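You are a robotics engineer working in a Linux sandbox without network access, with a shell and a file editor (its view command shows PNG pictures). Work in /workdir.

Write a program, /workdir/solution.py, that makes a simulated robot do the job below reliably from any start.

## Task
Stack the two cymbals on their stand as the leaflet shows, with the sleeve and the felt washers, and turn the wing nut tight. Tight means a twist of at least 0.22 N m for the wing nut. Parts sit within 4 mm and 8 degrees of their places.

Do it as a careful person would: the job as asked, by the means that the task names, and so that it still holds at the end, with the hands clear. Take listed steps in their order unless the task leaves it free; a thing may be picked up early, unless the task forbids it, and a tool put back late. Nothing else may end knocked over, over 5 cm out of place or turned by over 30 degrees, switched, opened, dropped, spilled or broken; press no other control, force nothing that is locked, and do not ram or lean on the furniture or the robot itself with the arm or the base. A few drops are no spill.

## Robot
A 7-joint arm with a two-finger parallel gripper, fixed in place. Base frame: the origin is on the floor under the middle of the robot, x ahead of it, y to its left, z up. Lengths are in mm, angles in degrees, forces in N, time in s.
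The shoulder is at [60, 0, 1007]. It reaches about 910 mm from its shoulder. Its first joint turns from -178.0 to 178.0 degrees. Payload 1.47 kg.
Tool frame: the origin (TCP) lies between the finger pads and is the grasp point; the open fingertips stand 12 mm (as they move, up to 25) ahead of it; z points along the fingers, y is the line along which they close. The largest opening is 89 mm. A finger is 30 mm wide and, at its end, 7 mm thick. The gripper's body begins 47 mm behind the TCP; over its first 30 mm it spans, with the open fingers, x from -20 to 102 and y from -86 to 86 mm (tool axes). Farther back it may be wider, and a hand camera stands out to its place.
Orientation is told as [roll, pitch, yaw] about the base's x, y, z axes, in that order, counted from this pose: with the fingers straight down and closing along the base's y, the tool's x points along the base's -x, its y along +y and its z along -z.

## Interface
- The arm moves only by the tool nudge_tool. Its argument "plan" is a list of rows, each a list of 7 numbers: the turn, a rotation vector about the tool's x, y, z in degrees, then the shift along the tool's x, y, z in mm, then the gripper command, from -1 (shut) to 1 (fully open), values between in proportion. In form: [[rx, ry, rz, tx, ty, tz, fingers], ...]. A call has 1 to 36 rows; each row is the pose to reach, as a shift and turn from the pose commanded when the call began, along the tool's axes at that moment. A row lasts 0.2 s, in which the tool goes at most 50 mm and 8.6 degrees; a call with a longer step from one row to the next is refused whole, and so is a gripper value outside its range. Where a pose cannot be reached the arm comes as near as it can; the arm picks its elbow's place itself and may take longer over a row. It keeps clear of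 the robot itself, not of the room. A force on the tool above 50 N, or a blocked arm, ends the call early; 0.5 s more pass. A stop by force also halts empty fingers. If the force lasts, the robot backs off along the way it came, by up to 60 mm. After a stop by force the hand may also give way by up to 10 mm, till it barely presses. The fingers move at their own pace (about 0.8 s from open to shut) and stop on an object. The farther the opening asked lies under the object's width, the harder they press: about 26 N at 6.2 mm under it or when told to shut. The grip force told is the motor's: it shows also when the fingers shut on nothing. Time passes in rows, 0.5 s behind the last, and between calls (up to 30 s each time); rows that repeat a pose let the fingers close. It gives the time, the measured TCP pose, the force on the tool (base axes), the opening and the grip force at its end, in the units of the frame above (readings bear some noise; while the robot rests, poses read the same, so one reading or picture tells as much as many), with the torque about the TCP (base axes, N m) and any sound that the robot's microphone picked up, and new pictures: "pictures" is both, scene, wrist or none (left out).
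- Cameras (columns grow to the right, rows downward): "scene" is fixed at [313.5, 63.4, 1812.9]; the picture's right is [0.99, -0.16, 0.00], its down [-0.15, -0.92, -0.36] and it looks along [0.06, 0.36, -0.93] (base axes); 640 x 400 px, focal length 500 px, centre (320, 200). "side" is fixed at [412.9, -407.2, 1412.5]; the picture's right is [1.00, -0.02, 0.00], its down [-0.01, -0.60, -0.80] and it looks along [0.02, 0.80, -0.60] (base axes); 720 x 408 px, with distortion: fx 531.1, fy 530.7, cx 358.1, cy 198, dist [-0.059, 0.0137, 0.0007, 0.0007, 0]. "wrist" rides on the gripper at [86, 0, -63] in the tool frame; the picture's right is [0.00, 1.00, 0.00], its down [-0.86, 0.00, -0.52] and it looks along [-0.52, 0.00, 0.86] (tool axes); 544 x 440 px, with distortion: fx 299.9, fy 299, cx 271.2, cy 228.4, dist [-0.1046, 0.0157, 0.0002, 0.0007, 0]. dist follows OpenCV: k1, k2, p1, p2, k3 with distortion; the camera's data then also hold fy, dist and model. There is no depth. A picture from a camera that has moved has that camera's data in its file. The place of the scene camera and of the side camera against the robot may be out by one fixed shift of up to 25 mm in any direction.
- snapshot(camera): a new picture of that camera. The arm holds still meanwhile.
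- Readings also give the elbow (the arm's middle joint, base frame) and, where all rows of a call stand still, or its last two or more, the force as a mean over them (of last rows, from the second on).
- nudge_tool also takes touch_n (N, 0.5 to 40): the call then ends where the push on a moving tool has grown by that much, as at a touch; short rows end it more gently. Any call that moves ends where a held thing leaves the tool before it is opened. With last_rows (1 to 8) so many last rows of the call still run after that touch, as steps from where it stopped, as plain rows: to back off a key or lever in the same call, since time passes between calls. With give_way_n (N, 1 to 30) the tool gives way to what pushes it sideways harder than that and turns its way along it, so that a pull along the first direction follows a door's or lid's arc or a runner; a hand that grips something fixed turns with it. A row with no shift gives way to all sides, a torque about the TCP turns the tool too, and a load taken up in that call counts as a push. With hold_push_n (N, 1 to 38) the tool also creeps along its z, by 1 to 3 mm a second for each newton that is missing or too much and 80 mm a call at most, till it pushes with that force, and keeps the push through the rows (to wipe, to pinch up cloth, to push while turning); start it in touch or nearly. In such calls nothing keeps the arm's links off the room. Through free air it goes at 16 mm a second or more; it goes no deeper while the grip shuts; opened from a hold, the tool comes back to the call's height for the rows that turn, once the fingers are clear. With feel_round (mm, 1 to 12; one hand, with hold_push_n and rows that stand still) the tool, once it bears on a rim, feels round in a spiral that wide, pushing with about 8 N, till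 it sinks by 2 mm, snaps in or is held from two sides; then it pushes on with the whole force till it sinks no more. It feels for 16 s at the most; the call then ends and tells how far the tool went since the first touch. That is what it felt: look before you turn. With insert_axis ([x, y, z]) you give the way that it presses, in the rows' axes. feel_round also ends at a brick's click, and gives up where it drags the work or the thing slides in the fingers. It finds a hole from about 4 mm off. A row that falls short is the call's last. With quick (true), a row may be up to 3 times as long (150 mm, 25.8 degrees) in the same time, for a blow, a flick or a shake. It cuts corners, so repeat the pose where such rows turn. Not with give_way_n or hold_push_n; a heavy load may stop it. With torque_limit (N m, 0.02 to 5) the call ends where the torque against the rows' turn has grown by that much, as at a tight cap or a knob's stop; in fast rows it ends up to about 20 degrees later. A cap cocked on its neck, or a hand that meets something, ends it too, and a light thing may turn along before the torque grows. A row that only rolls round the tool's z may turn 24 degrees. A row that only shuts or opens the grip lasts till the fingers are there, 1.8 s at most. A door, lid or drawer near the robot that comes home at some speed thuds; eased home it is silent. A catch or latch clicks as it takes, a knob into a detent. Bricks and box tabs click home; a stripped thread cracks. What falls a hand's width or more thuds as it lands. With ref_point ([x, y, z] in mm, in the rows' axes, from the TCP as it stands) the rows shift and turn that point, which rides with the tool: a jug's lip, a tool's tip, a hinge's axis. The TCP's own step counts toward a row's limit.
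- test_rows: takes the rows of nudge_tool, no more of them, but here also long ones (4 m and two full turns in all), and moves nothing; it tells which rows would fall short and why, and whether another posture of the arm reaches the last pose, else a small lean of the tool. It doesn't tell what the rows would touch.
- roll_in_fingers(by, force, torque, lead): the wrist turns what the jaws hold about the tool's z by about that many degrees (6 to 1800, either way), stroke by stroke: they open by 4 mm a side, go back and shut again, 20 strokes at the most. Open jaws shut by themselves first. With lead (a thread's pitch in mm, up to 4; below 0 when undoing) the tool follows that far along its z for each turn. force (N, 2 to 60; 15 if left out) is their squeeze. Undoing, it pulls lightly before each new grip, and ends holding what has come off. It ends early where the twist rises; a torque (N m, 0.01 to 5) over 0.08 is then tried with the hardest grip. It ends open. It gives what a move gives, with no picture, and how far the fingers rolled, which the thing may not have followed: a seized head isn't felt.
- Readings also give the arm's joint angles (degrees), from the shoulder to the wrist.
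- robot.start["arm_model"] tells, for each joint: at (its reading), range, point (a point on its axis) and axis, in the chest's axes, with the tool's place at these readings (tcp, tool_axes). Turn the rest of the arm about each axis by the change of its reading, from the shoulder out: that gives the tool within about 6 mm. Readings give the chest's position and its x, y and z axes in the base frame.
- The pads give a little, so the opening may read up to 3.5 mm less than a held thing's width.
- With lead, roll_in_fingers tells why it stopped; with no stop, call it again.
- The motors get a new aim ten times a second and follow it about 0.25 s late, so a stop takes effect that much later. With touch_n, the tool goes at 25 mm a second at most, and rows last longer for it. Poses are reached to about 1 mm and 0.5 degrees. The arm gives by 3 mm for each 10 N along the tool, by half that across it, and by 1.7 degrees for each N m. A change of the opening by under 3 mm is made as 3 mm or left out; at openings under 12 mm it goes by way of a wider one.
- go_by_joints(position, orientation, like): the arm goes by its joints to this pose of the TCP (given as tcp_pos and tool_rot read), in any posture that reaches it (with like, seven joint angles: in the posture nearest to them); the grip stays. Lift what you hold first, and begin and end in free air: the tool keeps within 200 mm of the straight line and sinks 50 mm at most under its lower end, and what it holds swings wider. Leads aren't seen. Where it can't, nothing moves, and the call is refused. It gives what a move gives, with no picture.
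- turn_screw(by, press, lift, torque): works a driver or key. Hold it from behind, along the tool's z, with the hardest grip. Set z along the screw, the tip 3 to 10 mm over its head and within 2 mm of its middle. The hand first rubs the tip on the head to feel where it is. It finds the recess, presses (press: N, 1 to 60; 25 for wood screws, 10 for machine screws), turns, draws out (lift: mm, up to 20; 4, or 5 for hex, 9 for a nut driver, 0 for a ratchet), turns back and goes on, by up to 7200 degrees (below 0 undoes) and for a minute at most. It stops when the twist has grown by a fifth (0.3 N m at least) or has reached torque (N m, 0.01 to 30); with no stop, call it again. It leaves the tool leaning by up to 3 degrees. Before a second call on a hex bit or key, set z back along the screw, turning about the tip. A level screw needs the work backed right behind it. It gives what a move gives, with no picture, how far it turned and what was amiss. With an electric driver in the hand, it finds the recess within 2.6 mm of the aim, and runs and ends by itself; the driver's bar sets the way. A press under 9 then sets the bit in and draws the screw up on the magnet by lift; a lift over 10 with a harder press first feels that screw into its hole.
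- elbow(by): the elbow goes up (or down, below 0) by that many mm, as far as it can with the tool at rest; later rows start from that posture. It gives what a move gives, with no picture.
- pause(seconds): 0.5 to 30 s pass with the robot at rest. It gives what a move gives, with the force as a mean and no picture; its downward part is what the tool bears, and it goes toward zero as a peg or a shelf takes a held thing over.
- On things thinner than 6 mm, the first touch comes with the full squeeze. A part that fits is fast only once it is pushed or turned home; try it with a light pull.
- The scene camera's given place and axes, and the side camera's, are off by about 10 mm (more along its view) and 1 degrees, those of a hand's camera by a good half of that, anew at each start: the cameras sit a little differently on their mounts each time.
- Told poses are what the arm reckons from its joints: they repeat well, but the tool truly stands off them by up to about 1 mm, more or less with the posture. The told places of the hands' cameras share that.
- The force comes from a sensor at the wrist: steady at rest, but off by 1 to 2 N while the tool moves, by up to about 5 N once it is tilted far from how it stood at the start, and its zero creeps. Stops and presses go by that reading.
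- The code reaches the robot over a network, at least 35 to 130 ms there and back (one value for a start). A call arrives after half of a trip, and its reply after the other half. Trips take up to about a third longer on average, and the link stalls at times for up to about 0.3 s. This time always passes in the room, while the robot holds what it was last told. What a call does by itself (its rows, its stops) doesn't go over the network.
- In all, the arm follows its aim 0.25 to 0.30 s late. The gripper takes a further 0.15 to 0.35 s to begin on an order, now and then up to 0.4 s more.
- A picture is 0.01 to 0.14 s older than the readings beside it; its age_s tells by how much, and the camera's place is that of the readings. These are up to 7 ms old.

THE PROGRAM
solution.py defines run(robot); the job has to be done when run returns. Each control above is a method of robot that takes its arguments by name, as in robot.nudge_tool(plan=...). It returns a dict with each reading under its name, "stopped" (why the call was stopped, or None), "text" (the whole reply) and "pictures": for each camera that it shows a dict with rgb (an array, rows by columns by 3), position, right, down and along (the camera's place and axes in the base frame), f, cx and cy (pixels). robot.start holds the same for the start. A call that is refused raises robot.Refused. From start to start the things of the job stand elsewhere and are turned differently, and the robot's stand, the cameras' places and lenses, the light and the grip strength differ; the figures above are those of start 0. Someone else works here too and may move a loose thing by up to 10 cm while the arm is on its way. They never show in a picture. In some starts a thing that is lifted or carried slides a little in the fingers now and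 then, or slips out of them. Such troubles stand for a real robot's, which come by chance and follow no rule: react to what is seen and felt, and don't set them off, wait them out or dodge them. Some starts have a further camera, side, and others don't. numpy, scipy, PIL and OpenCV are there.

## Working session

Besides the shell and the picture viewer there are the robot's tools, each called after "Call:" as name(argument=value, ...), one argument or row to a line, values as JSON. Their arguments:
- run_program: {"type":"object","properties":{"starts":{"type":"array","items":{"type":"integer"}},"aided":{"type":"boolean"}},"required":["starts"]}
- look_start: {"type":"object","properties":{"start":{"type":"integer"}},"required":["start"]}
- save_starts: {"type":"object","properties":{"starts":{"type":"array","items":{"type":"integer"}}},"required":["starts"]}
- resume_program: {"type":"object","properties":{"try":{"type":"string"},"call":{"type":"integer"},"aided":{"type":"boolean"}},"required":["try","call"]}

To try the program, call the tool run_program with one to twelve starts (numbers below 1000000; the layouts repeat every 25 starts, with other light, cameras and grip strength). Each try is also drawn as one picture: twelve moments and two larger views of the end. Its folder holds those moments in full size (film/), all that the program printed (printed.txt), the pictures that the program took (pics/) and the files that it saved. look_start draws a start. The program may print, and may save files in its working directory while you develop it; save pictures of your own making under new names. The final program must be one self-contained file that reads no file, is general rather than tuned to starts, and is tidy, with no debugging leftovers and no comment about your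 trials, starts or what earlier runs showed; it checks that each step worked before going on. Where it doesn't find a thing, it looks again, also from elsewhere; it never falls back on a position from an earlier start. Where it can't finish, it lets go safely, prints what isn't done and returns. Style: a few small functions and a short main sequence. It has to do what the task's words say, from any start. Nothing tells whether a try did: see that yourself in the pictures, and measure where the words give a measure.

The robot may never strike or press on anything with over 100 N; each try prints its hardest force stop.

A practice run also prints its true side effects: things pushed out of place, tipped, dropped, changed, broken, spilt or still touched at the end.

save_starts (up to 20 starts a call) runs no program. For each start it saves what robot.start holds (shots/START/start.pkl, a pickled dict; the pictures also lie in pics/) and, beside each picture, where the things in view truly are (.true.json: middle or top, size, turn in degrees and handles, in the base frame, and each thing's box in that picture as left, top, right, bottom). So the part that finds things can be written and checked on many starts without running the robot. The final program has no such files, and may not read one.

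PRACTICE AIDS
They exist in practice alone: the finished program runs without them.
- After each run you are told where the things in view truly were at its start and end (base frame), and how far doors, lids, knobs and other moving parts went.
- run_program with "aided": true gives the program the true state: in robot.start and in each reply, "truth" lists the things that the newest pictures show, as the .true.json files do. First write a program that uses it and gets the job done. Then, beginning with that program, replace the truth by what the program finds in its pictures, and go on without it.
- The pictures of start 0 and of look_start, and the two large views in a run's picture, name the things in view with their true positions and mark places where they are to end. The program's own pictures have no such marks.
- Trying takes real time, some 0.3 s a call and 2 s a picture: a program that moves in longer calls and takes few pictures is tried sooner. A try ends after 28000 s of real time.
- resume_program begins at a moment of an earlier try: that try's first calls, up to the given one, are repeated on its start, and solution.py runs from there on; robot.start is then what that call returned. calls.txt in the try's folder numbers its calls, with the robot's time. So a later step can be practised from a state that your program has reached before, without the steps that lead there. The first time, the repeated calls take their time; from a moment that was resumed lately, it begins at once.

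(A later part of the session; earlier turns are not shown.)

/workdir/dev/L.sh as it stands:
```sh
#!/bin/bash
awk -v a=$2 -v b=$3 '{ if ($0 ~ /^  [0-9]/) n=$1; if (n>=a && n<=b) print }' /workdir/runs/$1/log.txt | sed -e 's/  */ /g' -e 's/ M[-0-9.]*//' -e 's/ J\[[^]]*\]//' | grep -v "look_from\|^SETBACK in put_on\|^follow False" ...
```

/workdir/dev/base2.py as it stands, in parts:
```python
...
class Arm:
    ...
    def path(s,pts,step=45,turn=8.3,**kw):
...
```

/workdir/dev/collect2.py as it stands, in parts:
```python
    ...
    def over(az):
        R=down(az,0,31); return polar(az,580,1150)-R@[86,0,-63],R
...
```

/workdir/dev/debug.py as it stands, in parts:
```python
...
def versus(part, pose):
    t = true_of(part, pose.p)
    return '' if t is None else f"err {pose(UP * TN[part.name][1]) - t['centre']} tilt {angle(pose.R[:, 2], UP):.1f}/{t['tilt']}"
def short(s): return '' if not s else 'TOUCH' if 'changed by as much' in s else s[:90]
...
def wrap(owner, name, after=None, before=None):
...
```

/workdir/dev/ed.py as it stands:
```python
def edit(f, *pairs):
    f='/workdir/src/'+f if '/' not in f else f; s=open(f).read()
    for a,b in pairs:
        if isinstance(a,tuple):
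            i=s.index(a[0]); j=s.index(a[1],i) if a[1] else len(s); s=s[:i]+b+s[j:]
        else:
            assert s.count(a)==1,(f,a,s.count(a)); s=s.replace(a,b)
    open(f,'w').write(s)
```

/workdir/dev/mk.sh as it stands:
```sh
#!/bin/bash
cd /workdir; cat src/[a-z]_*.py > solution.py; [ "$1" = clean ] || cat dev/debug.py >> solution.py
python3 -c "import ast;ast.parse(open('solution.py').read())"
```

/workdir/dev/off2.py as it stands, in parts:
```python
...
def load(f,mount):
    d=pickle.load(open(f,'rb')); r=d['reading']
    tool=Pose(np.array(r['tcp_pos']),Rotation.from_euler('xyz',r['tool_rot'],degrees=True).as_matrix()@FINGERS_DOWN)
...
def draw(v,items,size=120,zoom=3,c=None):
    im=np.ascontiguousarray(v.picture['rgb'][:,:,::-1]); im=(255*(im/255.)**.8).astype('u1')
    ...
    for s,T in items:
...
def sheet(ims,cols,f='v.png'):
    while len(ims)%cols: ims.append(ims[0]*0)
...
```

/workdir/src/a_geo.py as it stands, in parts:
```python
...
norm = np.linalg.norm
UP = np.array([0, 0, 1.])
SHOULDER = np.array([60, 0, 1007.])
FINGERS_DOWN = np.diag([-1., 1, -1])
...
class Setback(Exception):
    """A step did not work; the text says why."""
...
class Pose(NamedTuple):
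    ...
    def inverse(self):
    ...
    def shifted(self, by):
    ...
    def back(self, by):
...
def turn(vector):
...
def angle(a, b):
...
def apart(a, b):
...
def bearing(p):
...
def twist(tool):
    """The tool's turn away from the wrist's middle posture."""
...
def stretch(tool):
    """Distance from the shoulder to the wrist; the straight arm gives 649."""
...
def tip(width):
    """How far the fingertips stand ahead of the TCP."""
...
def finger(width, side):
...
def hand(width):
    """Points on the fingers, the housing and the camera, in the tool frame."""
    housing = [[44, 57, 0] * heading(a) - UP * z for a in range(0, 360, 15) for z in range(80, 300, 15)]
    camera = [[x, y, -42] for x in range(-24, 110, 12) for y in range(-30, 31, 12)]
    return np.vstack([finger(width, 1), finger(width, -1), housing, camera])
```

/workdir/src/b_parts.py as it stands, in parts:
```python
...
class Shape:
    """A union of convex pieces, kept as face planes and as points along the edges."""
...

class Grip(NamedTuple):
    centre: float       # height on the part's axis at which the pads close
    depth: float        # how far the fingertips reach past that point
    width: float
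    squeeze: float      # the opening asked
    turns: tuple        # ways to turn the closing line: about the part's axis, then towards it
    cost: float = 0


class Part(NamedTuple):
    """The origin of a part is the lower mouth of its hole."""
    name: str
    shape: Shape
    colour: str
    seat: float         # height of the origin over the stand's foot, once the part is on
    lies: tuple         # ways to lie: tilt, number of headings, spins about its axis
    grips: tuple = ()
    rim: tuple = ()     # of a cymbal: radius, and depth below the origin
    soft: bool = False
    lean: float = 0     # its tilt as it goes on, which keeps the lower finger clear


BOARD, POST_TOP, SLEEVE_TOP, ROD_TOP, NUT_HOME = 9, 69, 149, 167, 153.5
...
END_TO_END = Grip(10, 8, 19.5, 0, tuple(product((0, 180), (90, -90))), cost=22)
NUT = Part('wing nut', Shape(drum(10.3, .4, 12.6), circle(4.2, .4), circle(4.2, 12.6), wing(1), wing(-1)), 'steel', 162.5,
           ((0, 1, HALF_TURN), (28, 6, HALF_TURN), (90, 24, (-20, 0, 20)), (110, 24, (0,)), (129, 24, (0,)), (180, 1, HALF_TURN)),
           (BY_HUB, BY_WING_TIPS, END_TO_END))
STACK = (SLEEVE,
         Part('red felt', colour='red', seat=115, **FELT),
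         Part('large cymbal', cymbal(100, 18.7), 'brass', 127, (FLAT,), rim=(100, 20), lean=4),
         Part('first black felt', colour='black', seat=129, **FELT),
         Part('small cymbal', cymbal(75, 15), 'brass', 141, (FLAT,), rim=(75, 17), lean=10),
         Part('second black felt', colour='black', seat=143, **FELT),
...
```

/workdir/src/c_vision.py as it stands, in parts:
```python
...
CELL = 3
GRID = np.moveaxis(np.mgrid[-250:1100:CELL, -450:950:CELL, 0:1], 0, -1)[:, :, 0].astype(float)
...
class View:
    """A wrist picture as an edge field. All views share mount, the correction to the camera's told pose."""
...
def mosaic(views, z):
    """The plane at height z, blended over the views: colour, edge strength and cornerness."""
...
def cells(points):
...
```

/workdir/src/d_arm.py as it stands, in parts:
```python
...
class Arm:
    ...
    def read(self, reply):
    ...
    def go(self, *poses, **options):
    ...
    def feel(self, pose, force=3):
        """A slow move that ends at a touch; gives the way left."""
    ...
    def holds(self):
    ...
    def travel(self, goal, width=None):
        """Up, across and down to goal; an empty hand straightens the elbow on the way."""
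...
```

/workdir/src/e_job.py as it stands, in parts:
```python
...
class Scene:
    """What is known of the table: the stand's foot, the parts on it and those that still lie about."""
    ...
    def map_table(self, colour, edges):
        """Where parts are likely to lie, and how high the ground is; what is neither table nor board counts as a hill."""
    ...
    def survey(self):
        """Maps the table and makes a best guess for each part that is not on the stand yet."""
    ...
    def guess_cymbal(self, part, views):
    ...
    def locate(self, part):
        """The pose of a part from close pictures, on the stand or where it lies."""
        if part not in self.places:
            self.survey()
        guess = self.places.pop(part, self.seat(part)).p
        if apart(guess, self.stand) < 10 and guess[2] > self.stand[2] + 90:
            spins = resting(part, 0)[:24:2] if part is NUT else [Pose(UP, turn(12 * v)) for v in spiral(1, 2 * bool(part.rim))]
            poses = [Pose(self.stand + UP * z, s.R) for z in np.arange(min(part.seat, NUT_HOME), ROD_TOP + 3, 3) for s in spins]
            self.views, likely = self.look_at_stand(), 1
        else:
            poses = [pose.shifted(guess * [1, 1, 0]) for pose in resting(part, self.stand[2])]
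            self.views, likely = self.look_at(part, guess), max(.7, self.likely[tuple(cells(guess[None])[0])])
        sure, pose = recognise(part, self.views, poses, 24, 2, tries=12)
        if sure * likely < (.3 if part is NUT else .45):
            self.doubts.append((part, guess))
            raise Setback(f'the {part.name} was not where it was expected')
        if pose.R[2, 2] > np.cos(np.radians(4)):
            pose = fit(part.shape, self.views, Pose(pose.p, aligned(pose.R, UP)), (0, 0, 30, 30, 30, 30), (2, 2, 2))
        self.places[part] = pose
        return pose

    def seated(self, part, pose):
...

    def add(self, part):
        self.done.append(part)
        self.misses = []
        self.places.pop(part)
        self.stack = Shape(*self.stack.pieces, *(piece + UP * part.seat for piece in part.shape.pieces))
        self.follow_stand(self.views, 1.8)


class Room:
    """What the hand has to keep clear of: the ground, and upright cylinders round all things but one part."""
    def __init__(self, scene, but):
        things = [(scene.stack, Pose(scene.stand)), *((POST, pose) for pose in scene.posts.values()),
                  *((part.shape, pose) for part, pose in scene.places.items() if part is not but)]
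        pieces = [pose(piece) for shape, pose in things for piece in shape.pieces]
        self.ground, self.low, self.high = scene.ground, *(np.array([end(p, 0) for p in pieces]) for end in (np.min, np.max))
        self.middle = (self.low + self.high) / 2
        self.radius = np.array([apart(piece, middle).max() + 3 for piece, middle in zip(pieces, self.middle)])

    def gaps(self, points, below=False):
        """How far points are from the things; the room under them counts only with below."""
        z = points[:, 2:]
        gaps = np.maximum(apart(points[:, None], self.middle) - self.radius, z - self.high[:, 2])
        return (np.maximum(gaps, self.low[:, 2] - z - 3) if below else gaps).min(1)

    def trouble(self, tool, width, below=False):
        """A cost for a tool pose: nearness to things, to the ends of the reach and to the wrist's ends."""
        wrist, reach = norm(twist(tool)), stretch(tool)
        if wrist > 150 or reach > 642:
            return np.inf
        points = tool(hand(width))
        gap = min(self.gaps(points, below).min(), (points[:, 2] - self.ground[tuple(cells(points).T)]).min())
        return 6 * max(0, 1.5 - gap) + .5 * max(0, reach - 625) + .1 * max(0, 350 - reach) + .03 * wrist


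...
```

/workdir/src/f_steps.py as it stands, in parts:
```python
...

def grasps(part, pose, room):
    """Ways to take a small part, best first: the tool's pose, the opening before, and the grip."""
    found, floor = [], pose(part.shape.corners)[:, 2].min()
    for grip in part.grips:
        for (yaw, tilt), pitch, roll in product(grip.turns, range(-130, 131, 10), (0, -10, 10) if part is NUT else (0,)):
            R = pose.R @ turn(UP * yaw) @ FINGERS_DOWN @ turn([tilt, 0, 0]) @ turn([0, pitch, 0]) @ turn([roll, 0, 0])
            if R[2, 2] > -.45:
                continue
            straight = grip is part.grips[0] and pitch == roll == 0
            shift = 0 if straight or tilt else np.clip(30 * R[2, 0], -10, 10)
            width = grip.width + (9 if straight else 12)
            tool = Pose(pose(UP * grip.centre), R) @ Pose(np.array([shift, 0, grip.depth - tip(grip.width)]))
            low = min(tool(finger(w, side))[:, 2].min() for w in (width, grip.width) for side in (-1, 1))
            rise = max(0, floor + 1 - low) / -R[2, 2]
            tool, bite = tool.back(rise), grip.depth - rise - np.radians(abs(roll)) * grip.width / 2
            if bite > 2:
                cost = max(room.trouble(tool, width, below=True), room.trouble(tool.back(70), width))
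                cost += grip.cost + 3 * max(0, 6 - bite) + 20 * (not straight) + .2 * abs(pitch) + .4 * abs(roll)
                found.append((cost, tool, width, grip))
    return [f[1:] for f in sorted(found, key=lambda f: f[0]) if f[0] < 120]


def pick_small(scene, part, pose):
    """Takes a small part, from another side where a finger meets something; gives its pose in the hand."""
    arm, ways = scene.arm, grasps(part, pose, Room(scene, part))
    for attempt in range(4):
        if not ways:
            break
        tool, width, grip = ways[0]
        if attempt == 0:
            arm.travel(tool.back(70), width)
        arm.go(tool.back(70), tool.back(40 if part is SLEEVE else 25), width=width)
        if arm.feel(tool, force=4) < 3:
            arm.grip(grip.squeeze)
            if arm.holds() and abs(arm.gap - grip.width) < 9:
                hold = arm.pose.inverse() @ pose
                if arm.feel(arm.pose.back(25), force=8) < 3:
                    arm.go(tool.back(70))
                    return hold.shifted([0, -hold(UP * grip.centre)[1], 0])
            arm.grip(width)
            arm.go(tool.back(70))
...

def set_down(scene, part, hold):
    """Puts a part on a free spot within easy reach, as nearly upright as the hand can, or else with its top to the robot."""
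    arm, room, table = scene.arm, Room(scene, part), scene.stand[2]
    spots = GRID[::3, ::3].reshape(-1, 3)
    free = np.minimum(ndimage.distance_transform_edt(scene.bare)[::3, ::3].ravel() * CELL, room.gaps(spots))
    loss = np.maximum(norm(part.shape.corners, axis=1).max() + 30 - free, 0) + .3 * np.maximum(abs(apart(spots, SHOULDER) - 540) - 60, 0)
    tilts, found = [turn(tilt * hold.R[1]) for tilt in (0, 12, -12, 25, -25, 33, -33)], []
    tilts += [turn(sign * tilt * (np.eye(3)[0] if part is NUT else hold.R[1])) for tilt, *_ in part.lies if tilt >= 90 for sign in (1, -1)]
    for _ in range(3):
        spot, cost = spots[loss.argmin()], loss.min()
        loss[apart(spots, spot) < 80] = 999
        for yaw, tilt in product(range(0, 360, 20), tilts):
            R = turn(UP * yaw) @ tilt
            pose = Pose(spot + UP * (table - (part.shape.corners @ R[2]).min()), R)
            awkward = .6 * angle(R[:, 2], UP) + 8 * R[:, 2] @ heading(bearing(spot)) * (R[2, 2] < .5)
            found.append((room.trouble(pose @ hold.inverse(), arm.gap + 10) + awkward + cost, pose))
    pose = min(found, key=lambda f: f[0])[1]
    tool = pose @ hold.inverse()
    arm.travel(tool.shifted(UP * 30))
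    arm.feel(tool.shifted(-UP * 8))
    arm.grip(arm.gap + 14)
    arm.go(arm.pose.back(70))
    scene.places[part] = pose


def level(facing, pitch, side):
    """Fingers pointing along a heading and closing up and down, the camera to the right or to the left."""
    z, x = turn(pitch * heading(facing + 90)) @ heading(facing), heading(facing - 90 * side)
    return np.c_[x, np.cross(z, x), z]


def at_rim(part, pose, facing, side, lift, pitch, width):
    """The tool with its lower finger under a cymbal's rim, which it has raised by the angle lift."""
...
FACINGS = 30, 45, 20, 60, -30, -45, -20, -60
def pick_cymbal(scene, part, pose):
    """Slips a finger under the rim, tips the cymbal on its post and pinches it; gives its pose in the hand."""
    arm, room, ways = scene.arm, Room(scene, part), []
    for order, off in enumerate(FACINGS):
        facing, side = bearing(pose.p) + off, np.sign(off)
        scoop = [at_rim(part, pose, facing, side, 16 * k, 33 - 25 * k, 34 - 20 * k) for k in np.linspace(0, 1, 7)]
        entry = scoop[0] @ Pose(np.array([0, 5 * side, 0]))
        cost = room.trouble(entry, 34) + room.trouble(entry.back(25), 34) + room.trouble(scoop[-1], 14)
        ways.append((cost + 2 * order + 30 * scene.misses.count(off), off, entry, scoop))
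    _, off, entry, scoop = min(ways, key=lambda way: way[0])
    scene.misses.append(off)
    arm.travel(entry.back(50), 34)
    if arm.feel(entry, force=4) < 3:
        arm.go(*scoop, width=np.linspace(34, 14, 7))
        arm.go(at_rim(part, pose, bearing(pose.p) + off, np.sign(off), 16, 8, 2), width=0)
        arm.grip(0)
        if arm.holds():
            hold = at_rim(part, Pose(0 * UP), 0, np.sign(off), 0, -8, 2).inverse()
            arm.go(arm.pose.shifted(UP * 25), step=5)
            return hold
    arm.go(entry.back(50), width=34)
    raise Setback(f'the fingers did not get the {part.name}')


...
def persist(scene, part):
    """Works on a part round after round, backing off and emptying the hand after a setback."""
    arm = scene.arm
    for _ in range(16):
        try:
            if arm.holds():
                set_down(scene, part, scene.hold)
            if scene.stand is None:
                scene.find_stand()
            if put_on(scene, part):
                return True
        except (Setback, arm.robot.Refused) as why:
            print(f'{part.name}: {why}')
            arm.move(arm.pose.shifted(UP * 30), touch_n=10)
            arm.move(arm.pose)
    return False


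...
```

```bash
cd /workdir; cat > dev/t14.py <<'E'
exec(open('/workdir/dev/off2.py').read())
fs=[f for f in sorted(glob.glob('/workdir/runs/025_start106/*locate.pkl')) if 355<int(os.path.basename(f)[:3])<364]
vs=[load(f,None) for f in fs]
sheet([draw(v,[],440,1) for v in vs],3); print([v.name for v in vs])
for d in ['025_start106','025_start101','025_start113','025_start143']:
    V=[load(f,None) for f in sorted(glob.glob(f'/workdir/runs/{d}/*survey.pkl'))[:5]]; S=V[0].extra['stand']
    col,ed,co=mosaic(V,755); i=(co==ndimage.maximum_filter(co,11))&(co>.1)
    for t in {t['name']:t for v in V for t in v.truth if 'board' in t['name']}.values():
        P=(GRID[i]-t['centre'])@turn(UP*t.get('turn',t.get('yaw'))); k=(abs(P[:,0])<110)&(abs(P[:,1])<140)
        print(d[-3:],t['name'],t['size'],[(int(p[0]),int(p[1]),round(float(c),2)) for p,c in zip(P[k],co[i][k]) if abs(p[0])<t['size'][0]/2-8 and abs(p[1])<t['size'][1]/2-8])
E
python3 dev/t14.py
```

```text
['358_locate', '360_locate', '362_locate']
106 felt board [210.0, 310.0, 79.0] [(-25, -126, 0.53), (-83, -16, 0.19), (-39, -45, 0.26), (24, -87, 0.14), (74, -119, 0.27), (23, -43, 0.31), (-31, 20, 0.33), (-21, 62, 0.48), (65, -12, 0.18), (-12, 78, 0.49), (12, 56, 0.47), (95, -9, 0.17), (54, 104, 0.16)]
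106 cymbal board [210.0, 310.0, 79.0] [(-46, -73, 0.54), (-64, -1, 0.1), (49, -97, 0.25), (-13, 3, 0.18), (-36, 30, 0.22), (75, 1, 0.17), (11, 80, 0.57), (60, 27, 0.24), (47, 51, 0.37)]
101 felt board [210.0, 310.0, 79.0] [(-67, -116, 0.28), (-34, -138, 0.14), (-43, -77, 0.15), (2, -111, 0.28), (-91, -1, 0.15), (-34, -34, 0.16), (74, -113, 0.29), (31, -46, 0.19), (-43, 82, 0.28), (0, 41, 0.52), (91, -9, 0.2), (64, 39, 0.2)]
101 cymbal board [210.0, 310.0, 79.0] [(-47, -96, 0.2), (52, -95, 0.24), (-29, -24, 0.16), (8, 73, 0.53), (44, 46, 0.42)]
113 felt board [210.0, 310.0, 79.0] [(-69, -118, 0.24), (0, -117, 0.26), (-38, -38, 0.16), (24, -86, 0.12), (23, -41, 0.24), (-17, 65, 0.58), (51, 119, 0.15)]
113 cymbal board [210.0, 310.0, 79.0] [(-50, -100, 0.21), (-89, -22, 0.1), (49, -101, 0.26), (-19, 2, 0.16), (-92, 94, 0.11), (-5, 72, 0.47), (72, -2, 0.15), (20, 92, 0.57)]
143 felt board [210.0, 310.0, 79.0] [(-70, -115, 0.27), (-41, -137, 0.16), (12, -139, 0.22), (0, -113, 0.34), (-81, -7, 0.24), (18, -82, 0.19), (-7, -52, 0.25), (96, -126, 0.54), (-36, 32, 0.39), (65, -14, 0.25), (9, 45, 0.62), (56, 108, 0.12)]
143 cymbal board [210.0, 310.0, 79.0] [(-50, -100, 0.22), (-79, -3, 0.11), (92, -139, 0.54), (48, -98, 0.24), (-30, -25, 0.16), (-14, 0, 0.27), (-91, 97, 0.12), (32, -5, 0.24), (31, 23, 0.23), (-8, 69, 0.51), (3, 94, 0.57), (25, 78, 0.58)]
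```

View /workdir/dev/v.png

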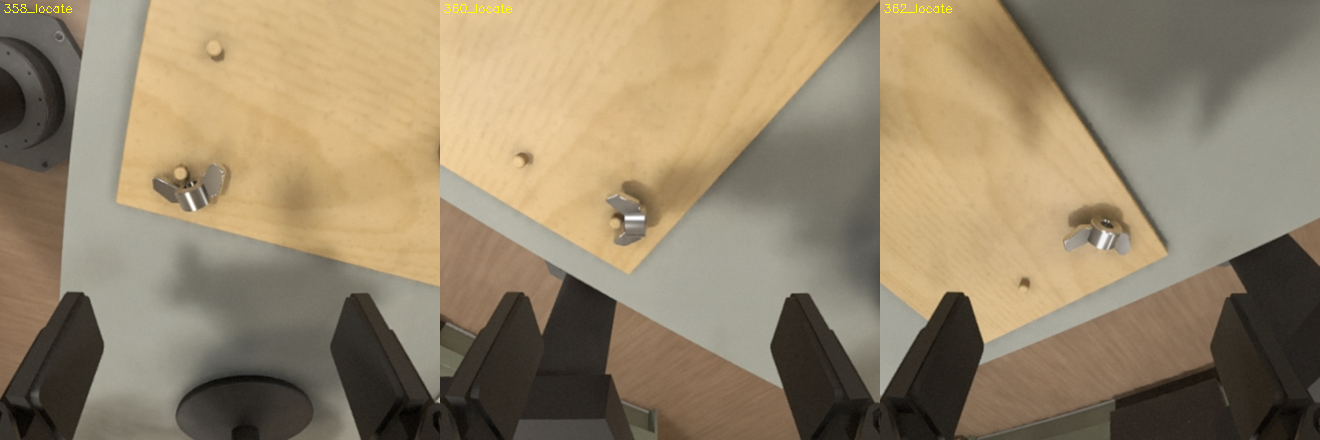

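```bash
cd /workdir; python3 - <<'E'
exec(open('dev/ed.py').read())
edit('b_parts.py',("cost=22","cost=35"))
edit('e_job.py',
('''        self.places[part] = pose
        return pose
''','''        over = pose(part.shape.corners)[:, 2].min() - self.stand[2] - np.array([0, BOARD])
        self.places[part] = pose.shifted(-UP * over[abs(over) < 3].sum())
        return self.places[part]
'''),
("    def add(self, part):",'''    def shunned(self, tool):
        """A cost for a grasp that is like those tried before."""
        alike = [miss for miss in self.misses if norm(miss.p - tool.p) < 25 and abs(miss.R[:, 1] @ tool.R[:, 1]) > .9]
        return sum(12 + 12 * (miss.R[:, 2] @ tool.R[:, 2] > .97) for miss in alike)

    def add(self, part):'''),
('''        gap = min(self.gaps(points, below).min(), (points[:, 2] - self.ground[tuple(cells(points).T)]).min())
        return 6 * max(0, 1.5 - gap) + .5''','''        gap = min(2 * self.gaps(points, below).min(), (points[:, 2] - self.ground[tuple(cells(points).T)]).min())
        return 6 * max(0, -gap) + .5'''),
("max() + 3 for piece","max() + 4 for piece"),("z - self.high[:, 2])","z - self.high[:, 2] - 2)"))
edit('f_steps.py',
(("def grasps","def set_down"),'''def grasps(part, pose, room):
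    """Ways to take a small part: a cost, the tool's pose, the opening before, and the grip."""
    floor, rolls = pose(part.shape.corners)[:, 2].min(), range(-20, 21, 10) if part is NUT else (0,)
    for grip in part.grips:
        for (yaw, tilt), pitch, roll in product(grip.turns, range(-170, 171, 10), rolls):
            R = pose.R @ turn(UP * yaw) @ FINGERS_DOWN @ turn([tilt, 0, 0]) @ turn([0, pitch, 0]) @ turn([roll, 0, 0])
            if R[2, 2] > -.45:
                continue
            straight = grip is part.grips[0] and pitch == roll == 0
            shift, width = 0 if straight or tilt else np.clip(30 * R[2, 0], -11, 11), grip.width + 9
            tool = Pose(pose(UP * grip.centre), R) @ Pose(np.array([shift, 0, grip.depth - tip(grip.width)]))
            low = min(tool(finger(w, side))[:, 2].min() for w in (width, grip.width) for side in (-1, 1))
            rise = max(0, floor + .3 - low) / -R[2, 2]
            tool, bite = tool.back(rise), grip.depth - rise - np.radians(abs(roll)) * grip.width / 2
            if bite > 1.5 and (cost := room.trouble(tool.back(70), width)) < 40:
                cost = max(cost, *(room.trouble(tool.back(by), width, below=True) for by in (0, 30)))
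                cost += grip.cost + 4 * max(0, 6 - bite) + 20 * (not straight) + 15 * (abs(pitch) > 70)
                yield cost + .15 * abs(pitch) + .4 * abs(roll), tool, width, grip


def best(scene, part, ways):
    """The cheapest way to take a part, other than those tried before if there is a choice."""
    ways = [way for way in ways if way[0] < 200]
    if not ways:
        raise Setback(f'there is no room to take the {part.name}')
    way = min(ways, key=lambda way: way[0] + scene.shunned(way[1]))
    scene.misses.append(way[1])
    return way[1:]


def pick_small(scene, part, pose):
    """Takes a small part, and nothing with it; gives its pose in the hand."""
    arm = scene.arm
    tool, width, grip = best(scene, part, grasps(part, pose, Room(scene, part)))
    arm.travel(tool.back(70), width)
    arm.go(tool.back(50))
    unladen = arm.reply['contact_force'][2]
    if arm.feel(tool, force=4) < 3:
        arm.grip(grip.squeeze)
        hold, there = arm.pose.inverse() @ pose, arm.pose
        if arm.holds() and abs(arm.gap - grip.width) < 9 and arm.feel(there.back(12), force=8) < 3:
            if unladen - arm.reply['contact_force'][2] < 1.7:
                arm.go(tool.back(70))
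                return hold.shifted([0, -hold(UP * grip.centre)[1], 0])
        arm.feel(there)
        arm.grip(width)
    arm.go(tool.back(70))
    raise Setback(f'the fingers did not get the {part.name}')


'''),
(("    arm, room, ways = scene.arm, Room(scene, part), []","    arm.travel(entry.back(50), 34)"),'''    arm, room, ways = scene.arm, Room(scene, part), []
    for order, off in enumerate(FACINGS):
        facing, side = bearing(pose.p) + off, np.sign(off)
        scoop = [at_rim(part, pose, facing, side, 16 * k, 33 - 25 * k, 34 - 20 * k) for k in np.linspace(0, 1, 7)]
        entry = scoop[0] @ Pose(np.array([0, 5 * side, 0]))
        cost = room.trouble(entry, 34) + room.trouble(entry.back(25), 34) + room.trouble(scoop[-1], 14)
        ways.append((cost + 2 * order, entry, scoop, off))
    entry, scoop, off = best(scene, part, ways)
'''),
("for _ in range(16):","for _ in range(24):"))
s=open('dev/debug.py').read()
s+='''
wrap(G, 'best', lambda o, sc, p, w: f'way width {o[1]}' if not p.rim else '')
import os, glob
if os.path.exists('/workdir/dev/resume.txt'):
    def run(robot):
        d, n = open('/workdir/dev/resume.txt').read().split()
        arm = Arm(robot); scene = Scene(arm); V = []
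        for f in sorted(glob.glob(f'/workdir/runs/{d}/*survey.pkl'))[:5]:
            e = pickle.load(open(f, 'rb')); r = e['reading']; arm.mount[:] = e['mount']
            tool = Pose(np.array(r['tcp_pos']), Rotation.from_euler('xyz', r['tool_rot'], degrees=True).as_matrix() @ FINGERS_DOWN)
            V.append(View(e['pictures']['wrist'], arm.mount, [tool(finger(r['gripper_width'], s)) for s in (-1, 1)]))
        scene.stand = e['extra']['stand']; scene.map_table(*mosaic(V, 749)[:2])
        scene.stand = pickle.load(open(sorted(glob.glob(f'/workdir/runs/{d}/*locate.pkl'))[-1], 'rb'))['extra']['stand']
        for part in STACK[2], STACK[4]: scene.guess_cymbal(part, V)
        for part in STACK[:int(n)]:
            scene.done.append(part); scene.stack = Shape(*scene.stack.pieces, *(piece + UP * part.seat for piece in part.shape.pieces))
        for part in STACK[int(n):]:
            if not persist(scene, part): print('Not done', part.name); break
            scene.add(part)
'''
open('dev/debug.py','w').write(s)
E
dev/mk.sh; for r in 131 143; do grep -B3 -m1 "== wing" runs/025_start$r/log.txt | grep "^  [0-9]" | cut -c1-60; done; tail -3 runs/025_start131/calls.txt; sed -n 250,258p runs/025_start131/calls.txt | cut -c1-90; echo "025_start131 6" > dev/resume.txt
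```

```text
448 834.0 s nudge_tool
449 835.0 s nudge_tool
450 836.8 s nudge_tool
250 448.2 s nudge_tool
251 448.4 s snapshot
252 451.4 s nudge_tool
253 451.4 s snapshot
254 454.2 s nudge_tool
255 454.3 s snapshot
256 460.5 s nudge_tool
257 460.6 s snapshot
258 463.2 s nudge_tool
```

Call:
resume_program(
  try="025_start131",
  call=255,
  aided=true,
)

```text
start 131: the program ran to its end; ended at 1389 s after 405 calls; force stops 0; side effects: none; picture: runs/026_start131/film.png
truly, at the start (base frame, mm): cymbal stand middle [530.0, 417.0, 823.0], turned -33.0 degrees; cymbal sleeve middle [623.0, 162.0, 771.0], turned 20.0 degrees; red felt washer middle [272.0, 445.0, 746.0], turned 27.0 degrees; large cymbal middle [294.0, 672.0, 800.0], turned -43.0 degrees; black felt washer middle [158.0, 570.0, 755.0], turned 113.0 degrees; small cymbal middle [739.0, 235.0, 801.0], turned -41.0 degrees; black felt washer middle [400.0, 574.0, 746.0], turned 112.0 degrees; wing nut middle [652.0, 328.0, 750.0], turned -136.0 degrees; felt board middle [263.0, 639.0, 779.0], turned -43.0 degrees
truly, at the end (base frame, mm): cymbal stand middle [530.0, 417.0, 823.0], turned -33.0 degrees; cymbal sleeve middle [530.0, 418.0, 867.0], turned 58.0 degrees; red felt washer middle [530.0, 418.0, 861.0], turned -32.0 degrees; large cymbal middle [530.0, 418.0, 858.0], turned -59.0 degrees; black felt washer middle [530.0, 419.0, 875.0], turned 30.0 degrees; small cymbal middle [530.0, 419.0, 873.0], turned -4.0 degrees; black felt washer middle [531.0, 419.0, 889.0], turned 34.0 degrees; wing nut middle [353.0, 470.0, 750.0], turned -43.0 degrees; felt board middle [263.0, 639.0, 779.0], turned -43.0 degrees; red synth plug middle [293.0, 867.0,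 747.0], turned -45.0 degrees; cymbal leaflet middle [721.0, 688.0, 873.0], turned -34.0 degrees; red synth plug middle [275.0, 884.0, 747.0], turned -45.0 degrees
wing nut: the arm did not arrive (stopped in row 2: the held thing left the tool; the commanded pose is now the measured one)
wing nut: the arm did not arrive (stopped in row 2: the held thing left the tool; the commanded pose is now the measured one)
wing nut: the fingers did not get the wing nut
wing nut: the fingers did not get the wing nut
Not done wing nut
```

```bash
cd /workdir; cat dev/resume.txt; grep "^way\|^located\|^SETBACK in put" runs/026_start131/log.txt | cut -c1-95 | paste - - | cut -c1-150 | head -14; dev/L.sh 026_start131 14 60 150 | grep -v "==\|^recog" | head -44
```

```text
025_start131 6
located wing nut [659.4 321.  751.5] err [-0.5  1.4  1.7] tilt 89.2/90	way width 57.5
SETBACK in put_on the arm did not arrive (stopped in row 2: the held thing left the tool; the c	located wing nut [658.3 319.5 751.5] err [0.4 0.8 2. ]
way width 57.5	SETBACK in put_on the arm did not arrive (stopped in row 2: the held thing left the tool; the c
located wing nut [656.4 318.4 751.5] err [0.4 0.7 1.6] tilt 89.5/90	way width 28.5
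SETBACK in put_on the fingers did not get the wing nut	located wing nut [656.2 318.4 751.5] err [0.1 0.6 2. ] tilt 87.6/90
way width 28.5	located wing nut [362.1 473.  751.7] err [0.2 0.7 1.5] tilt 90.8/90
way width 28.5	located wing nut [360.6 479.9 751.5] err [-0.1  1.3  1.7] tilt 88.9/90
way width 28.5	located wing nut [364.9 476.2 751.5] err [-0.3  0.3  1.6] tilt 89.5/90
way width 28.5	located wing nut [361.  479.9 751.5] err [0.2 1.5 1.8] tilt 88.8/90
way width 28.5	located wing nut [365.9 475.3 751.5] err [0.5 0.5 1.6] tilt 89.5/90
way width 28.5	located wing nut [483.7 246.8 751.5] err [-0.9  1.4  1.5] tilt 89.9/90
way width 28.5	located wing nut [486.  254.7 751.5] err [-0.3  0.9  1.6] tilt 89.6/90
way width 57.5	SETBACK in put_on the fingers did not get the wing nut
located wing nut [484.7 258.4 751.5] err [0.4 1.6 1.7] tilt 89.2/90	way width 28.5
located wing nut [659.4 321. 751.5] err [-0.5 1.4 1.7] tilt 89.2/90
way width 57.5
 17 492s pick_small [ 627.1 302.2 1010.8] tw[ 0 0 70] F[0.7, 0.0, -0.7] w88.8/0.1 
 18 494s untwist [ 478.6 234.7 1059.6] tw[0 0 0] F[0.7, -0.2, -0.7] w88.8/0.1 
 19 498s pick_small [642.2 325.1 837.6] tw[ 6 4 76] F[0.4, -0.3, -0.8] w57.9/0.1 | [652.0, 328.0, 750.0] t90 hand [ 5.8 0.5 88. ]
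 20 499s pick_small [643.4 327.5 818.2] tw[ 6 4 76] F[0.3, -0.1, -0.7] w57.9/0.0 | [652.0, 328.0, 750.0] t90 hand [ 6.4 1.1 68.4]
 21 503s pick_small [646.8 332. 768.7] tw[ 5 3 76] F[0.2, -0.3, -0.1] w57.9/0.0 | [652.0, 328.0, 750.0] t90 hand [ 6.7 0.9 18.6]
 22 505s pick_small [648.7 332.8 773.6] tw[ 6 3 76] F[0.8, 0.1, 0.4] w37.2/1.0 stopped in row 2: the held thing left the tool; the commanded pose is n
 23 507s persist [648.6 332.6 802.4] tw[ 6 3 76] F[0.4, -0.2, -0.8] w40.5/0.1 | [650.0, 327.0, 750.0] t90 hand [ 5.9 8.2 51.7]
 24 508s persist [648.5 332.4 803.6] tw[ 6 3 76] F[0.3, -0.2, -0.8] w40.5/0.0 | [650.0, 327.0, 750.0] t90 hand [ 5.9 8.1 53. ]
located wing nut [658.3 319.5 751.5] err [0.4 0.8 2. ] tilt 87.3/90
way width 57.5
 31 525s pick_small [643.5 324. 837.9] tw[ 6 1 75] F[0.5, -0.3, -1.0] w57.9/0.1 | [650.0, 327.0, 750.0] t90 hand [ 6.8 1.2 87.9]
 32 526s pick_small [643.6 326.5 817.6] tw[ 6 1 75] F[0.4, -0.3, -0.9] w57.9/0.0 | [650.0, 327.0, 750.0] t90 hand [ 7.4 1.2 67.5]
 33 530s pick_small [645.7 330.5 768.7] tw[ 6 2 76] F[0.3, -0.2, -0.6] w57.9/0.0 | [650.0, 327.0, 750.0] t90 hand [ 6.3 1.1 18.4]
 34 532s pick_small [646.6 330.9 772.3] tw[ 6 1 76] F[0.2, -0.4, 0.5] w39.9/1.2 stopped in row 2: the held thing left the tool; the commanded pose is 
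 35 534s persist [646.7 331.1 802.1] tw[ 6 2 76] F[0.6, -0.3, -0.9] w39.9/0.0 | [648.0, 326.0, 750.0] t90 hand [ 6.8 7.5 51.4]
 36 535s persist [646.6 331.2 801.8] tw[ 6 2 76] F[0.4, -0.2, -1.0] w39.9/0.0 | [648.0, 326.0, 750.0] t90 hand [ 6.9 7.4 51.1]
located wing nut [656.4 318.4 751.5] err [0.4 0.7 1.6] tilt 89.5/90
way width 28.5
 43 554s pick_small [651.7 326.3 839.1] tw[ 0 -2 -15] F[0.3, -0.3, -0.8] w28.5/0.1 | [648.0, 326.0, 750.0] t90 hand [ 0.1 -1.7 89.2]
 44 555s pick_small [651.1 326.8 818.4] tw[ 0 -2 -15] F[0.4, -0.1, -1.0] w28.5/0.0 | [648.0, 326.0, 750.0] t90 hand [-0.4 -1.1 68.5]
 45 558s pick_small [650.9 325.3 783.9] tw[ 0 -2 -15] F[1.6, -1.2, 0.0] w27.9/0.1 TOUCH | [648.0, 326.0, 750.0] t90 hand [-0.4 -2.2 34. ]
 46 560s pick_small [651.5 327.3 839.3] tw[ 0 -1 -15] F[0.6, -0.3, -0.9] w28.5/0.0 | [648.0, 326.0, 750.0] t90 hand [-1.4 -1. 89.4]
 47 562s persist [651.3 327.1 869.2] tw[ 0 -1 -15] F[0.5, -0.3, -1.1] w28.5/0.1 | [648.0, 326.0, 750.0] t90 hand [ -0.4 -0.9 119.2]
 48 563s persist [651.3 327. 868.8] tw[ 0 -1 -15] F[0.5, -0.4, -1.1] w28.5/0.1 | [648.0, 326.0, 750.0] t90 hand [ -0.4 -1. 118.8]
located wing nut [656.2 318.4 751.5] err [0.1 0.6 2. ] tilt 87.6/90
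way width 28.5
 55 579s pick_small [655.3 305. 839.6] tw[ 13 4 -18] F[0.7, -0.3, -0.8] w28.8/0.0 | [648.0, 326.0, 750.0] t90 hand [-0.6 -0.3 92.3]
 56 580s pick_small [653.7 308.9 820.5] tw[ 13 4 -17] F[0.8, -0.1, -0.8] w28.8/0.2 | [648.0, 326.0, 750.0] t90 hand [ 0.1 -0.6 72.8]
 57 584s pick_small [651.3 321.4 772.2] tw[ 13 5 -16] F[0.3, 0.4, -0.7] w28.8/0.0 | [648.0, 326.0, 750.0] t90 hand [-1.6 -0.7 22.8]
 58 586s pick_small [651.5 320.1 773.2] tw[ 13 5 -16] F[1.3, -1.0, 0.9] w17.1/28.2 | [648.0, 330.0, 751.0] t87 hand [ 1.9 -4.5 24.1]
 59 588s pick_small [652.2 318.3 784. ] tw[ 13 5 -17] F[0.6, -0.1, -1.4] w17.1/28.0 | [649.0, 329.0, 762.0] t85 hand [ 2.7 -4.8 24. ]
 60 589s pick_small [656.2 304. 840.3] tw[ 13 4 -18] F[0.7, 0.0, -1.2] w17.1/27.4 | [653.0, 314.0, 818.0] t85 hand [ 2.2 -4.3 24.2]
```

```bash
cd /workdir; cat > dev/t15.py <<'E'
exec(open('/workdir/dev/off2.py').read()); exec(open('/workdir/src/f_steps.py').read())
np.set_printoptions(precision=1, suppress=True, linewidth=200)
def scene_of(d,n=6):
    V=[load(f,None) for f in sorted(glob.glob(f'/workdir/runs/{d}/*survey.pkl'))[:5]]
    sc=Scene(None); sc.stand=V[0].extra['stand']; sc.map_table(*mosaic(V,749)[:2])
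    for part in STACK[2],STACK[4]: sc.guess_cymbal(part,V)
    for part in STACK[:n]: sc.stack=Shape(*sc.stack.pieces,*(p+UP*part.seat for p in part.shape.pieces))
    return sc
def show(sc,pose,k=3):
    room=Room(sc,NUT); W=sorted(grasps(NUT,pose,room),key=lambda w:w[0])
    for g in NUT.grips:
        for c,t,w,_ in [w for w in W if w[3] is g][:k]:
            h=t.inverse()@pose; print('  w',g.width,'cost %.0f'%c,'trouble %.0f/%.0f'%(room.trouble(t,w,True),room.trouble(t.back(70),w)),'off axis %.0f'%angle(h.R[:,2],-UP),'lean %.0f'%angle(t.R[:,2],-UP),'str %.0f'%stretch(t),'tw',twist(t),'bite %.1f'%(tip(g.width)-h(UP*g.centre)[2]))
def lying(p,top,tilt=90,spin=0,table=740):
    R=turn(UP*(top+90))@turn([tilt,0,0])@turn(UP*spin); return Pose(np.r_[p,table-(NUT.shape.corners@R[2]).min()],R)
if __name__=='__main__' and len(sys.argv)<2:
    sc=scene_of('025_start131')
    for top in (-133,-90,-45,0,45,135): print('top',top); show(sc,lying([361,478],top,table=sc.stand[2]),1)
    print('131'); show(sc,lying([659.9,321.2],139,90,14,sc.stand[2]),2)
    sc=scene_of('025_start143'); print('143'); show(sc,lying([857.4,-23.7],-32,129,0,sc.stand[2]))
E
python3 dev/t15.py
```

```text
top -133
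  w 48.5 cost 31 trouble 1/1 off axis 70 lean 20 str 400 tw [-1.9 19.9 10.9] bite 8.0
  w 19.5 cost 57 trouble 2/2 off axis 90 lean 0 str 479 tw [  0.   0. -79.] bite 8.0
top -90
  w 48.5 cost 32 trouble 1/1 off axis 70 lean 20 str 414 tw [  5.7  19.4 -32.5] bite 8.0
  w 19.5 cost 57 trouble 2/2 off axis 90 lean 0 str 481 tw [ 0.  -0.  57.3] bite 8.0
top -45
  w 48.5 cost 49 trouble 2/2 off axis 80 lean 10 str 479 tw [  6.9   8.4 -78.4] bite 8.0
  w 19.5 cost 55 trouble 0/0 off axis 90 lean 0 str 487 tw [ 0.  -0.  11.8] bite 8.0
top 0
  w 48.5 cost 50 trouble 2/2 off axis 90 lean 0 str 498 tw [-0.  -0.  56.4] bite 8.0
  w 19.5 cost 56 trouble 1/1 off axis 90 lean 0 str 494 tw [ -0.  -0. -33.] bite 8.0
top 45
  w 48.5 cost 47 trouble 1/17 off axis 70 lean 20 str 588 tw [  2.2 -19.9  12.4] bite 8.0
  w 19.5 cost 57 trouble 2/2 off axis 90 lean 0 str 499 tw [ -0.   -0.  -77.4] bite 8.0
top 135
  w 48.5 cost 30 trouble 3/4 off axis 40 lean 50 str 578 tw [-45.4  34.9  97.3] bite 8.0
  w 19.5 cost 55 trouble 0/0 off axis 90 lean 0 str 491 tw [ 0.   0.  13.8] bite 8.0
131
  w 48.5 cost 77 trouble 15/3 off axis 90 lean 4 str 616 tw [-3.5 -2.5 70.5] bite 7.8
  w 48.5 cost 86 trouble 16/23 off axis 90 lean 4 str 616 tw [   2.7   -3.8 -109.5] bite 7.8
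  w 19.5 cost 93 trouble 35/1 off axis 90 lean 6 str 575 tw [  1.1   5.9 -20.1] bite 8.0
  w 19.5 cost 95 trouble 38/2 off axis 90 lean 4 str 619 tw [ -0.7  -4.  -20. ] bite 8.0
143
  w 48.5 cost 72 trouble 2/2 off axis 170 lean 61 str 586 tw [-16.1  59.5  27.3] bite 3.6
  w 48.5 cost 72 trouble 2/2 off axis 170 lean 41 str 611 tw [-10.7  40.   28.7] bite 3.5
  w 48.5 cost 74 trouble 6/1 off axis 160 lean 31 str 635 tw [-8.1 30.3 29.1] bite 3.7
```

```bash
cd /workdir; python3 - <<'E'
exec(open('dev/ed.py').read())
edit('a_geo.py',("for z in range(80, 300, 15)","for z in range(66, 300, 15)"))
edit('b_parts.py',
(("class Grip","class Part"),'''class Grip(NamedTuple):
    centre: float       # height on the part's axis at which the pads close
    bite: float         # how far the fingertips reach past where the pads first bear
    width: float
    squeeze: float      # the opening asked
    turns: tuple        # ways to turn the closing line: about the part's axis, then towards it
    pitches: range = range(-170, 171, 10)       # ways to turn the hand about the closing line
    short: float = 0    # how far short of the axis the pads first bear


'''),
("END_TO_END = Grip(10, 8, 19.5, 0, tuple(product((0, 180), (90, -90))), cost=35)","BY_HUB_FACES = Grip(6.5, 6, 12.2, 0, tuple(product((0, 180), (90, -90))), range(1), short=10.3)"),
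("BY_WING_TIPS, END_TO_END","BY_WING_TIPS, BY_HUB_FACES"))
edit('f_steps.py',
(("def grasps","def best"),'''def grasps(part, pose, room):
    """Ways to take a small part: a cost, the tool's pose, the grip, and the part's pose in the hand."""
    floor, rolls = pose(part.shape.corners)[:, 2].min(), range(-20, 21, 10) if part is NUT else (0,)
    for grip in part.grips:
        for (yaw, tilt), pitch, roll in product(grip.turns, grip.pitches, rolls):
            square = turn(UP * yaw) @ FINGERS_DOWN @ turn([tilt, 0, 0]) @ turn([0, pitch, 0])
            R, width = pose.R @ square @ turn([roll, 0, 0]), grip.width + 9
            if R[2, 2] > -.45:
                continue
            straight = grip is part.grips[0] and pitch == roll == 0
            shift = 0 if straight or tilt else np.clip(30 * R[2, 0], -11, 11)
            tool = Pose(pose(UP * grip.centre), R) @ Pose(np.array([shift, 0, grip.bite - grip.short - tip(grip.width)]))
            low = min(tool(finger(w, side))[:, 2].min() for w in (width, grip.width) for side in (-1, 1))
            rise = max(0, floor + .3 - low) / -R[2, 2]
            tool, bite = tool.back(rise), grip.bite - rise - np.radians(abs(roll)) * grip.width / 2
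            if bite > 1.5 and (cost := room.trouble(tool.back(70), width)) < 40:
                cost = max(cost, *(room.trouble(tool.back(by), width, below=True) for by in (0, 30)))
                cost += 4 * max(0, 6 - bite) + 20 * (not straight) + 25 * (abs(pitch) > 70) + .15 * abs(pitch) + .4 * abs(roll)
                yield cost, tool, grip, Pose(tool.inverse()(pose(UP * grip.centre)), square.T) @ Pose(-UP * grip.centre)


'''),
("    tool, width, grip = best(scene, part, grasps(part, pose, Room(scene, part)))\n","    tool, grip, hold = best(scene, part, grasps(part, pose, Room(scene, part)))\n    width = grip.width + 9\n"),
("        hold, there = arm.pose.inverse() @ pose, arm.pose\n","        there = arm.pose\n"),
("abs(arm.gap - grip.width) < 9 and","abs(arm.gap - grip.width) < 9 and"),
("                return hold.shifted([0, -hold(UP * grip.centre)[1], 0])\n","                return hold.shifted((there.inverse() @ tool).p * [1, 0, 1])\n"),
(("def set_down","def level"),'''def free_spots(scene, room, size):
    """Three places with room round them and within easy reach, each with a cost."""
    spots = GRID[::3, ::3].reshape(-1, 3)
    free = np.minimum(ndimage.distance_transform_edt(scene.bare)[::3, ::3].ravel() * CELL, room.gaps(spots))
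    loss = np.maximum(size + 30 - free, 0) + .3 * np.maximum(abs(apart(spots, SHOULDER) - 540) - 60, 0)
    for _ in range(3):
        spot = spots[loss.argmin()]
        yield spot + UP * scene.stand[2], loss.min()
        loss[apart(spots, spot) < 80] = np.inf


def set_down(scene, part, hold):
    """Puts a part on a free spot, as nearly upright as the hand can."""
    arm, room, found = scene.arm, Room(scene, part), []
    tilts = [0, 12, 25, 33, *(tilt for tilt, _, _ in part.lies if tilt >= 90)]
    for spot, cost in free_spots(scene, room, norm(part.shape.corners, axis=1).max()):
        for yaw, tilt, axis in product(range(0, 360, 20), tilts, [*hold.R[:2], *-hold.R[:2]]):
            if abs(axis[2]) < .5 and (tilt < 90 or abs(axis @ hold.R[1]) > .9):
                R = turn(UP * yaw) @ turn(tilt * axis)
                pose = Pose(spot - UP * (part.shape.corners @ R[2]).min(), R)
                found.append((cost + room.trouble(pose @ hold.inverse(), arm.gap + 6) + .6 * tilt, pose))
    pose = min(found, key=lambda f: f[0])[1]
    tool = pose @ hold.inverse()
    arm.travel(tool.shifted(UP * 30))
    arm.feel(tool.shifted(-UP * 8))
    _, closing, along = tool.R.T
    arm.go(arm.pose.shifted(6 * closing[2] * closing), width=arm.gap + 12)
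    arm.go(arm.pose.shifted(-30 * abs(closing[2]) * along * [1, 1, 0]), step=4)
    arm.go(arm.pose.back(70))
    scene.places[part] = pose


'''))
edit('/workdir/dev/debug.py',("f'way width {o[1]}'","f'way width {o[1].width} off axis {angle(o[2].R[:, 2], -UP):.0f}'"),
("tilt {angle(pose.R[:, 2], UP):.1f}/{t['tilt']}","tilt {angle(pose.R[:, 2], UP):.1f}/{t['tilt']} roll {90 - angle(pose.R[:, 0], UP):.0f}"))
edit('/workdir/dev/t15.py',(("        for c,t,w,_ in","def lying"),'''        for c,t,_,h in [w for w in W if w[2] is g][:k]:
            w=g.width+9; print('  w',g.width,'cost %.0f'%c,'trouble %.0f/%.0f'%(room.trouble(t,w,True),room.trouble(t.back(70),w)),'off axis %.0f'%angle(h.R[:,2],-UP),'lean %.0f'%angle(t.R[:,2],-UP),'str %.0f'%stretch(t),'tw',twist(t))
'''),("lying([361,478],top,table","lying([361,478],top,90,20,table"),("(-133,-90,-45,0,45,135)","(-133,0,45)"))
E
dev/mk.sh; python3 dev/t15.py
```

```text
top -133
  w 12.2 cost 22 trouble 2/2 off axis 90 lean 20 str 509 tw [-13.6 -16.8 -77.2]
top 0
  w 12.2 cost 21 trouble 1/1 off axis 90 lean 20 str 419 tw [  5.8  19.4 -33. ]
top 45
  w 12.2 cost 31 trouble 2/2 off axis 90 lean 22 str 436 tw [  5.3  23.4 -75.4]
131
  w 48.5 cost 87 trouble 15/3 off axis 90 lean 4 str 616 tw [-3.5 -2.5 70.5]
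  w 48.5 cost 96 trouble 16/23 off axis 90 lean 4 str 616 tw [   2.7   -3.8 -109.5]
143
  w 48.5 cost 82 trouble 2/2 off axis 170 lean 61 str 586 tw [-16.1  59.5  27.3]
  w 48.5 cost 82 trouble 2/2 off axis 170 lean 41 str 611 tw [-10.7  40.   28.7]
  w 48.5 cost 84 trouble 6/1 off axis 160 lean 31 str 635 tw [-8.1 30.3 29.1]
```

Call:
resume_program(
  try="025_start131",
  call=255,
  aided=true,
)

```text
start 131: the program ran to its end; ended at 909 s after 189 calls; force stops 0; side effects: none; picture: runs/027_start131/film.png
truly, at the start (base frame, mm): cymbal stand middle [530.0, 417.0, 823.0], turned -33.0 degrees; cymbal sleeve middle [623.0, 162.0, 771.0], turned 20.0 degrees; red felt washer middle [272.0, 445.0, 746.0], turned 27.0 degrees; large cymbal middle [294.0, 672.0, 800.0], turned -43.0 degrees; black felt washer middle [158.0, 570.0, 755.0], turned 113.0 degrees; small cymbal middle [739.0, 235.0, 801.0], turned -41.0 degrees; black felt washer middle [400.0, 574.0, 746.0], turned 112.0 degrees; wing nut middle [652.0, 328.0, 750.0], turned -136.0 degrees; felt board middle [263.0, 639.0, 779.0], turned -43.0 degrees
truly, at the end (base frame, mm): cymbal stand middle [530.0, 418.0, 823.0], turned -33.0 degrees; large cymbal middle [532.0, 418.0, 857.0], turned -57.0 degrees; small cymbal middle [532.0, 418.0, 872.0], turned -4.0 degrees; black felt washer middle [532.0, 419.0, 888.0], turned 35.0 degrees; wing nut middle [530.0, 418.0, 905.0], turned 143.0 degrees; cymbal board middle [706.0, 190.0, 779.0], turned -39.0 degrees; cymbal leaflet middle [721.0, 688.0, 873.0], turned -34.0 degrees; felt board middle [263.0, 639.0, 779.0], turned -43.0 degrees
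```

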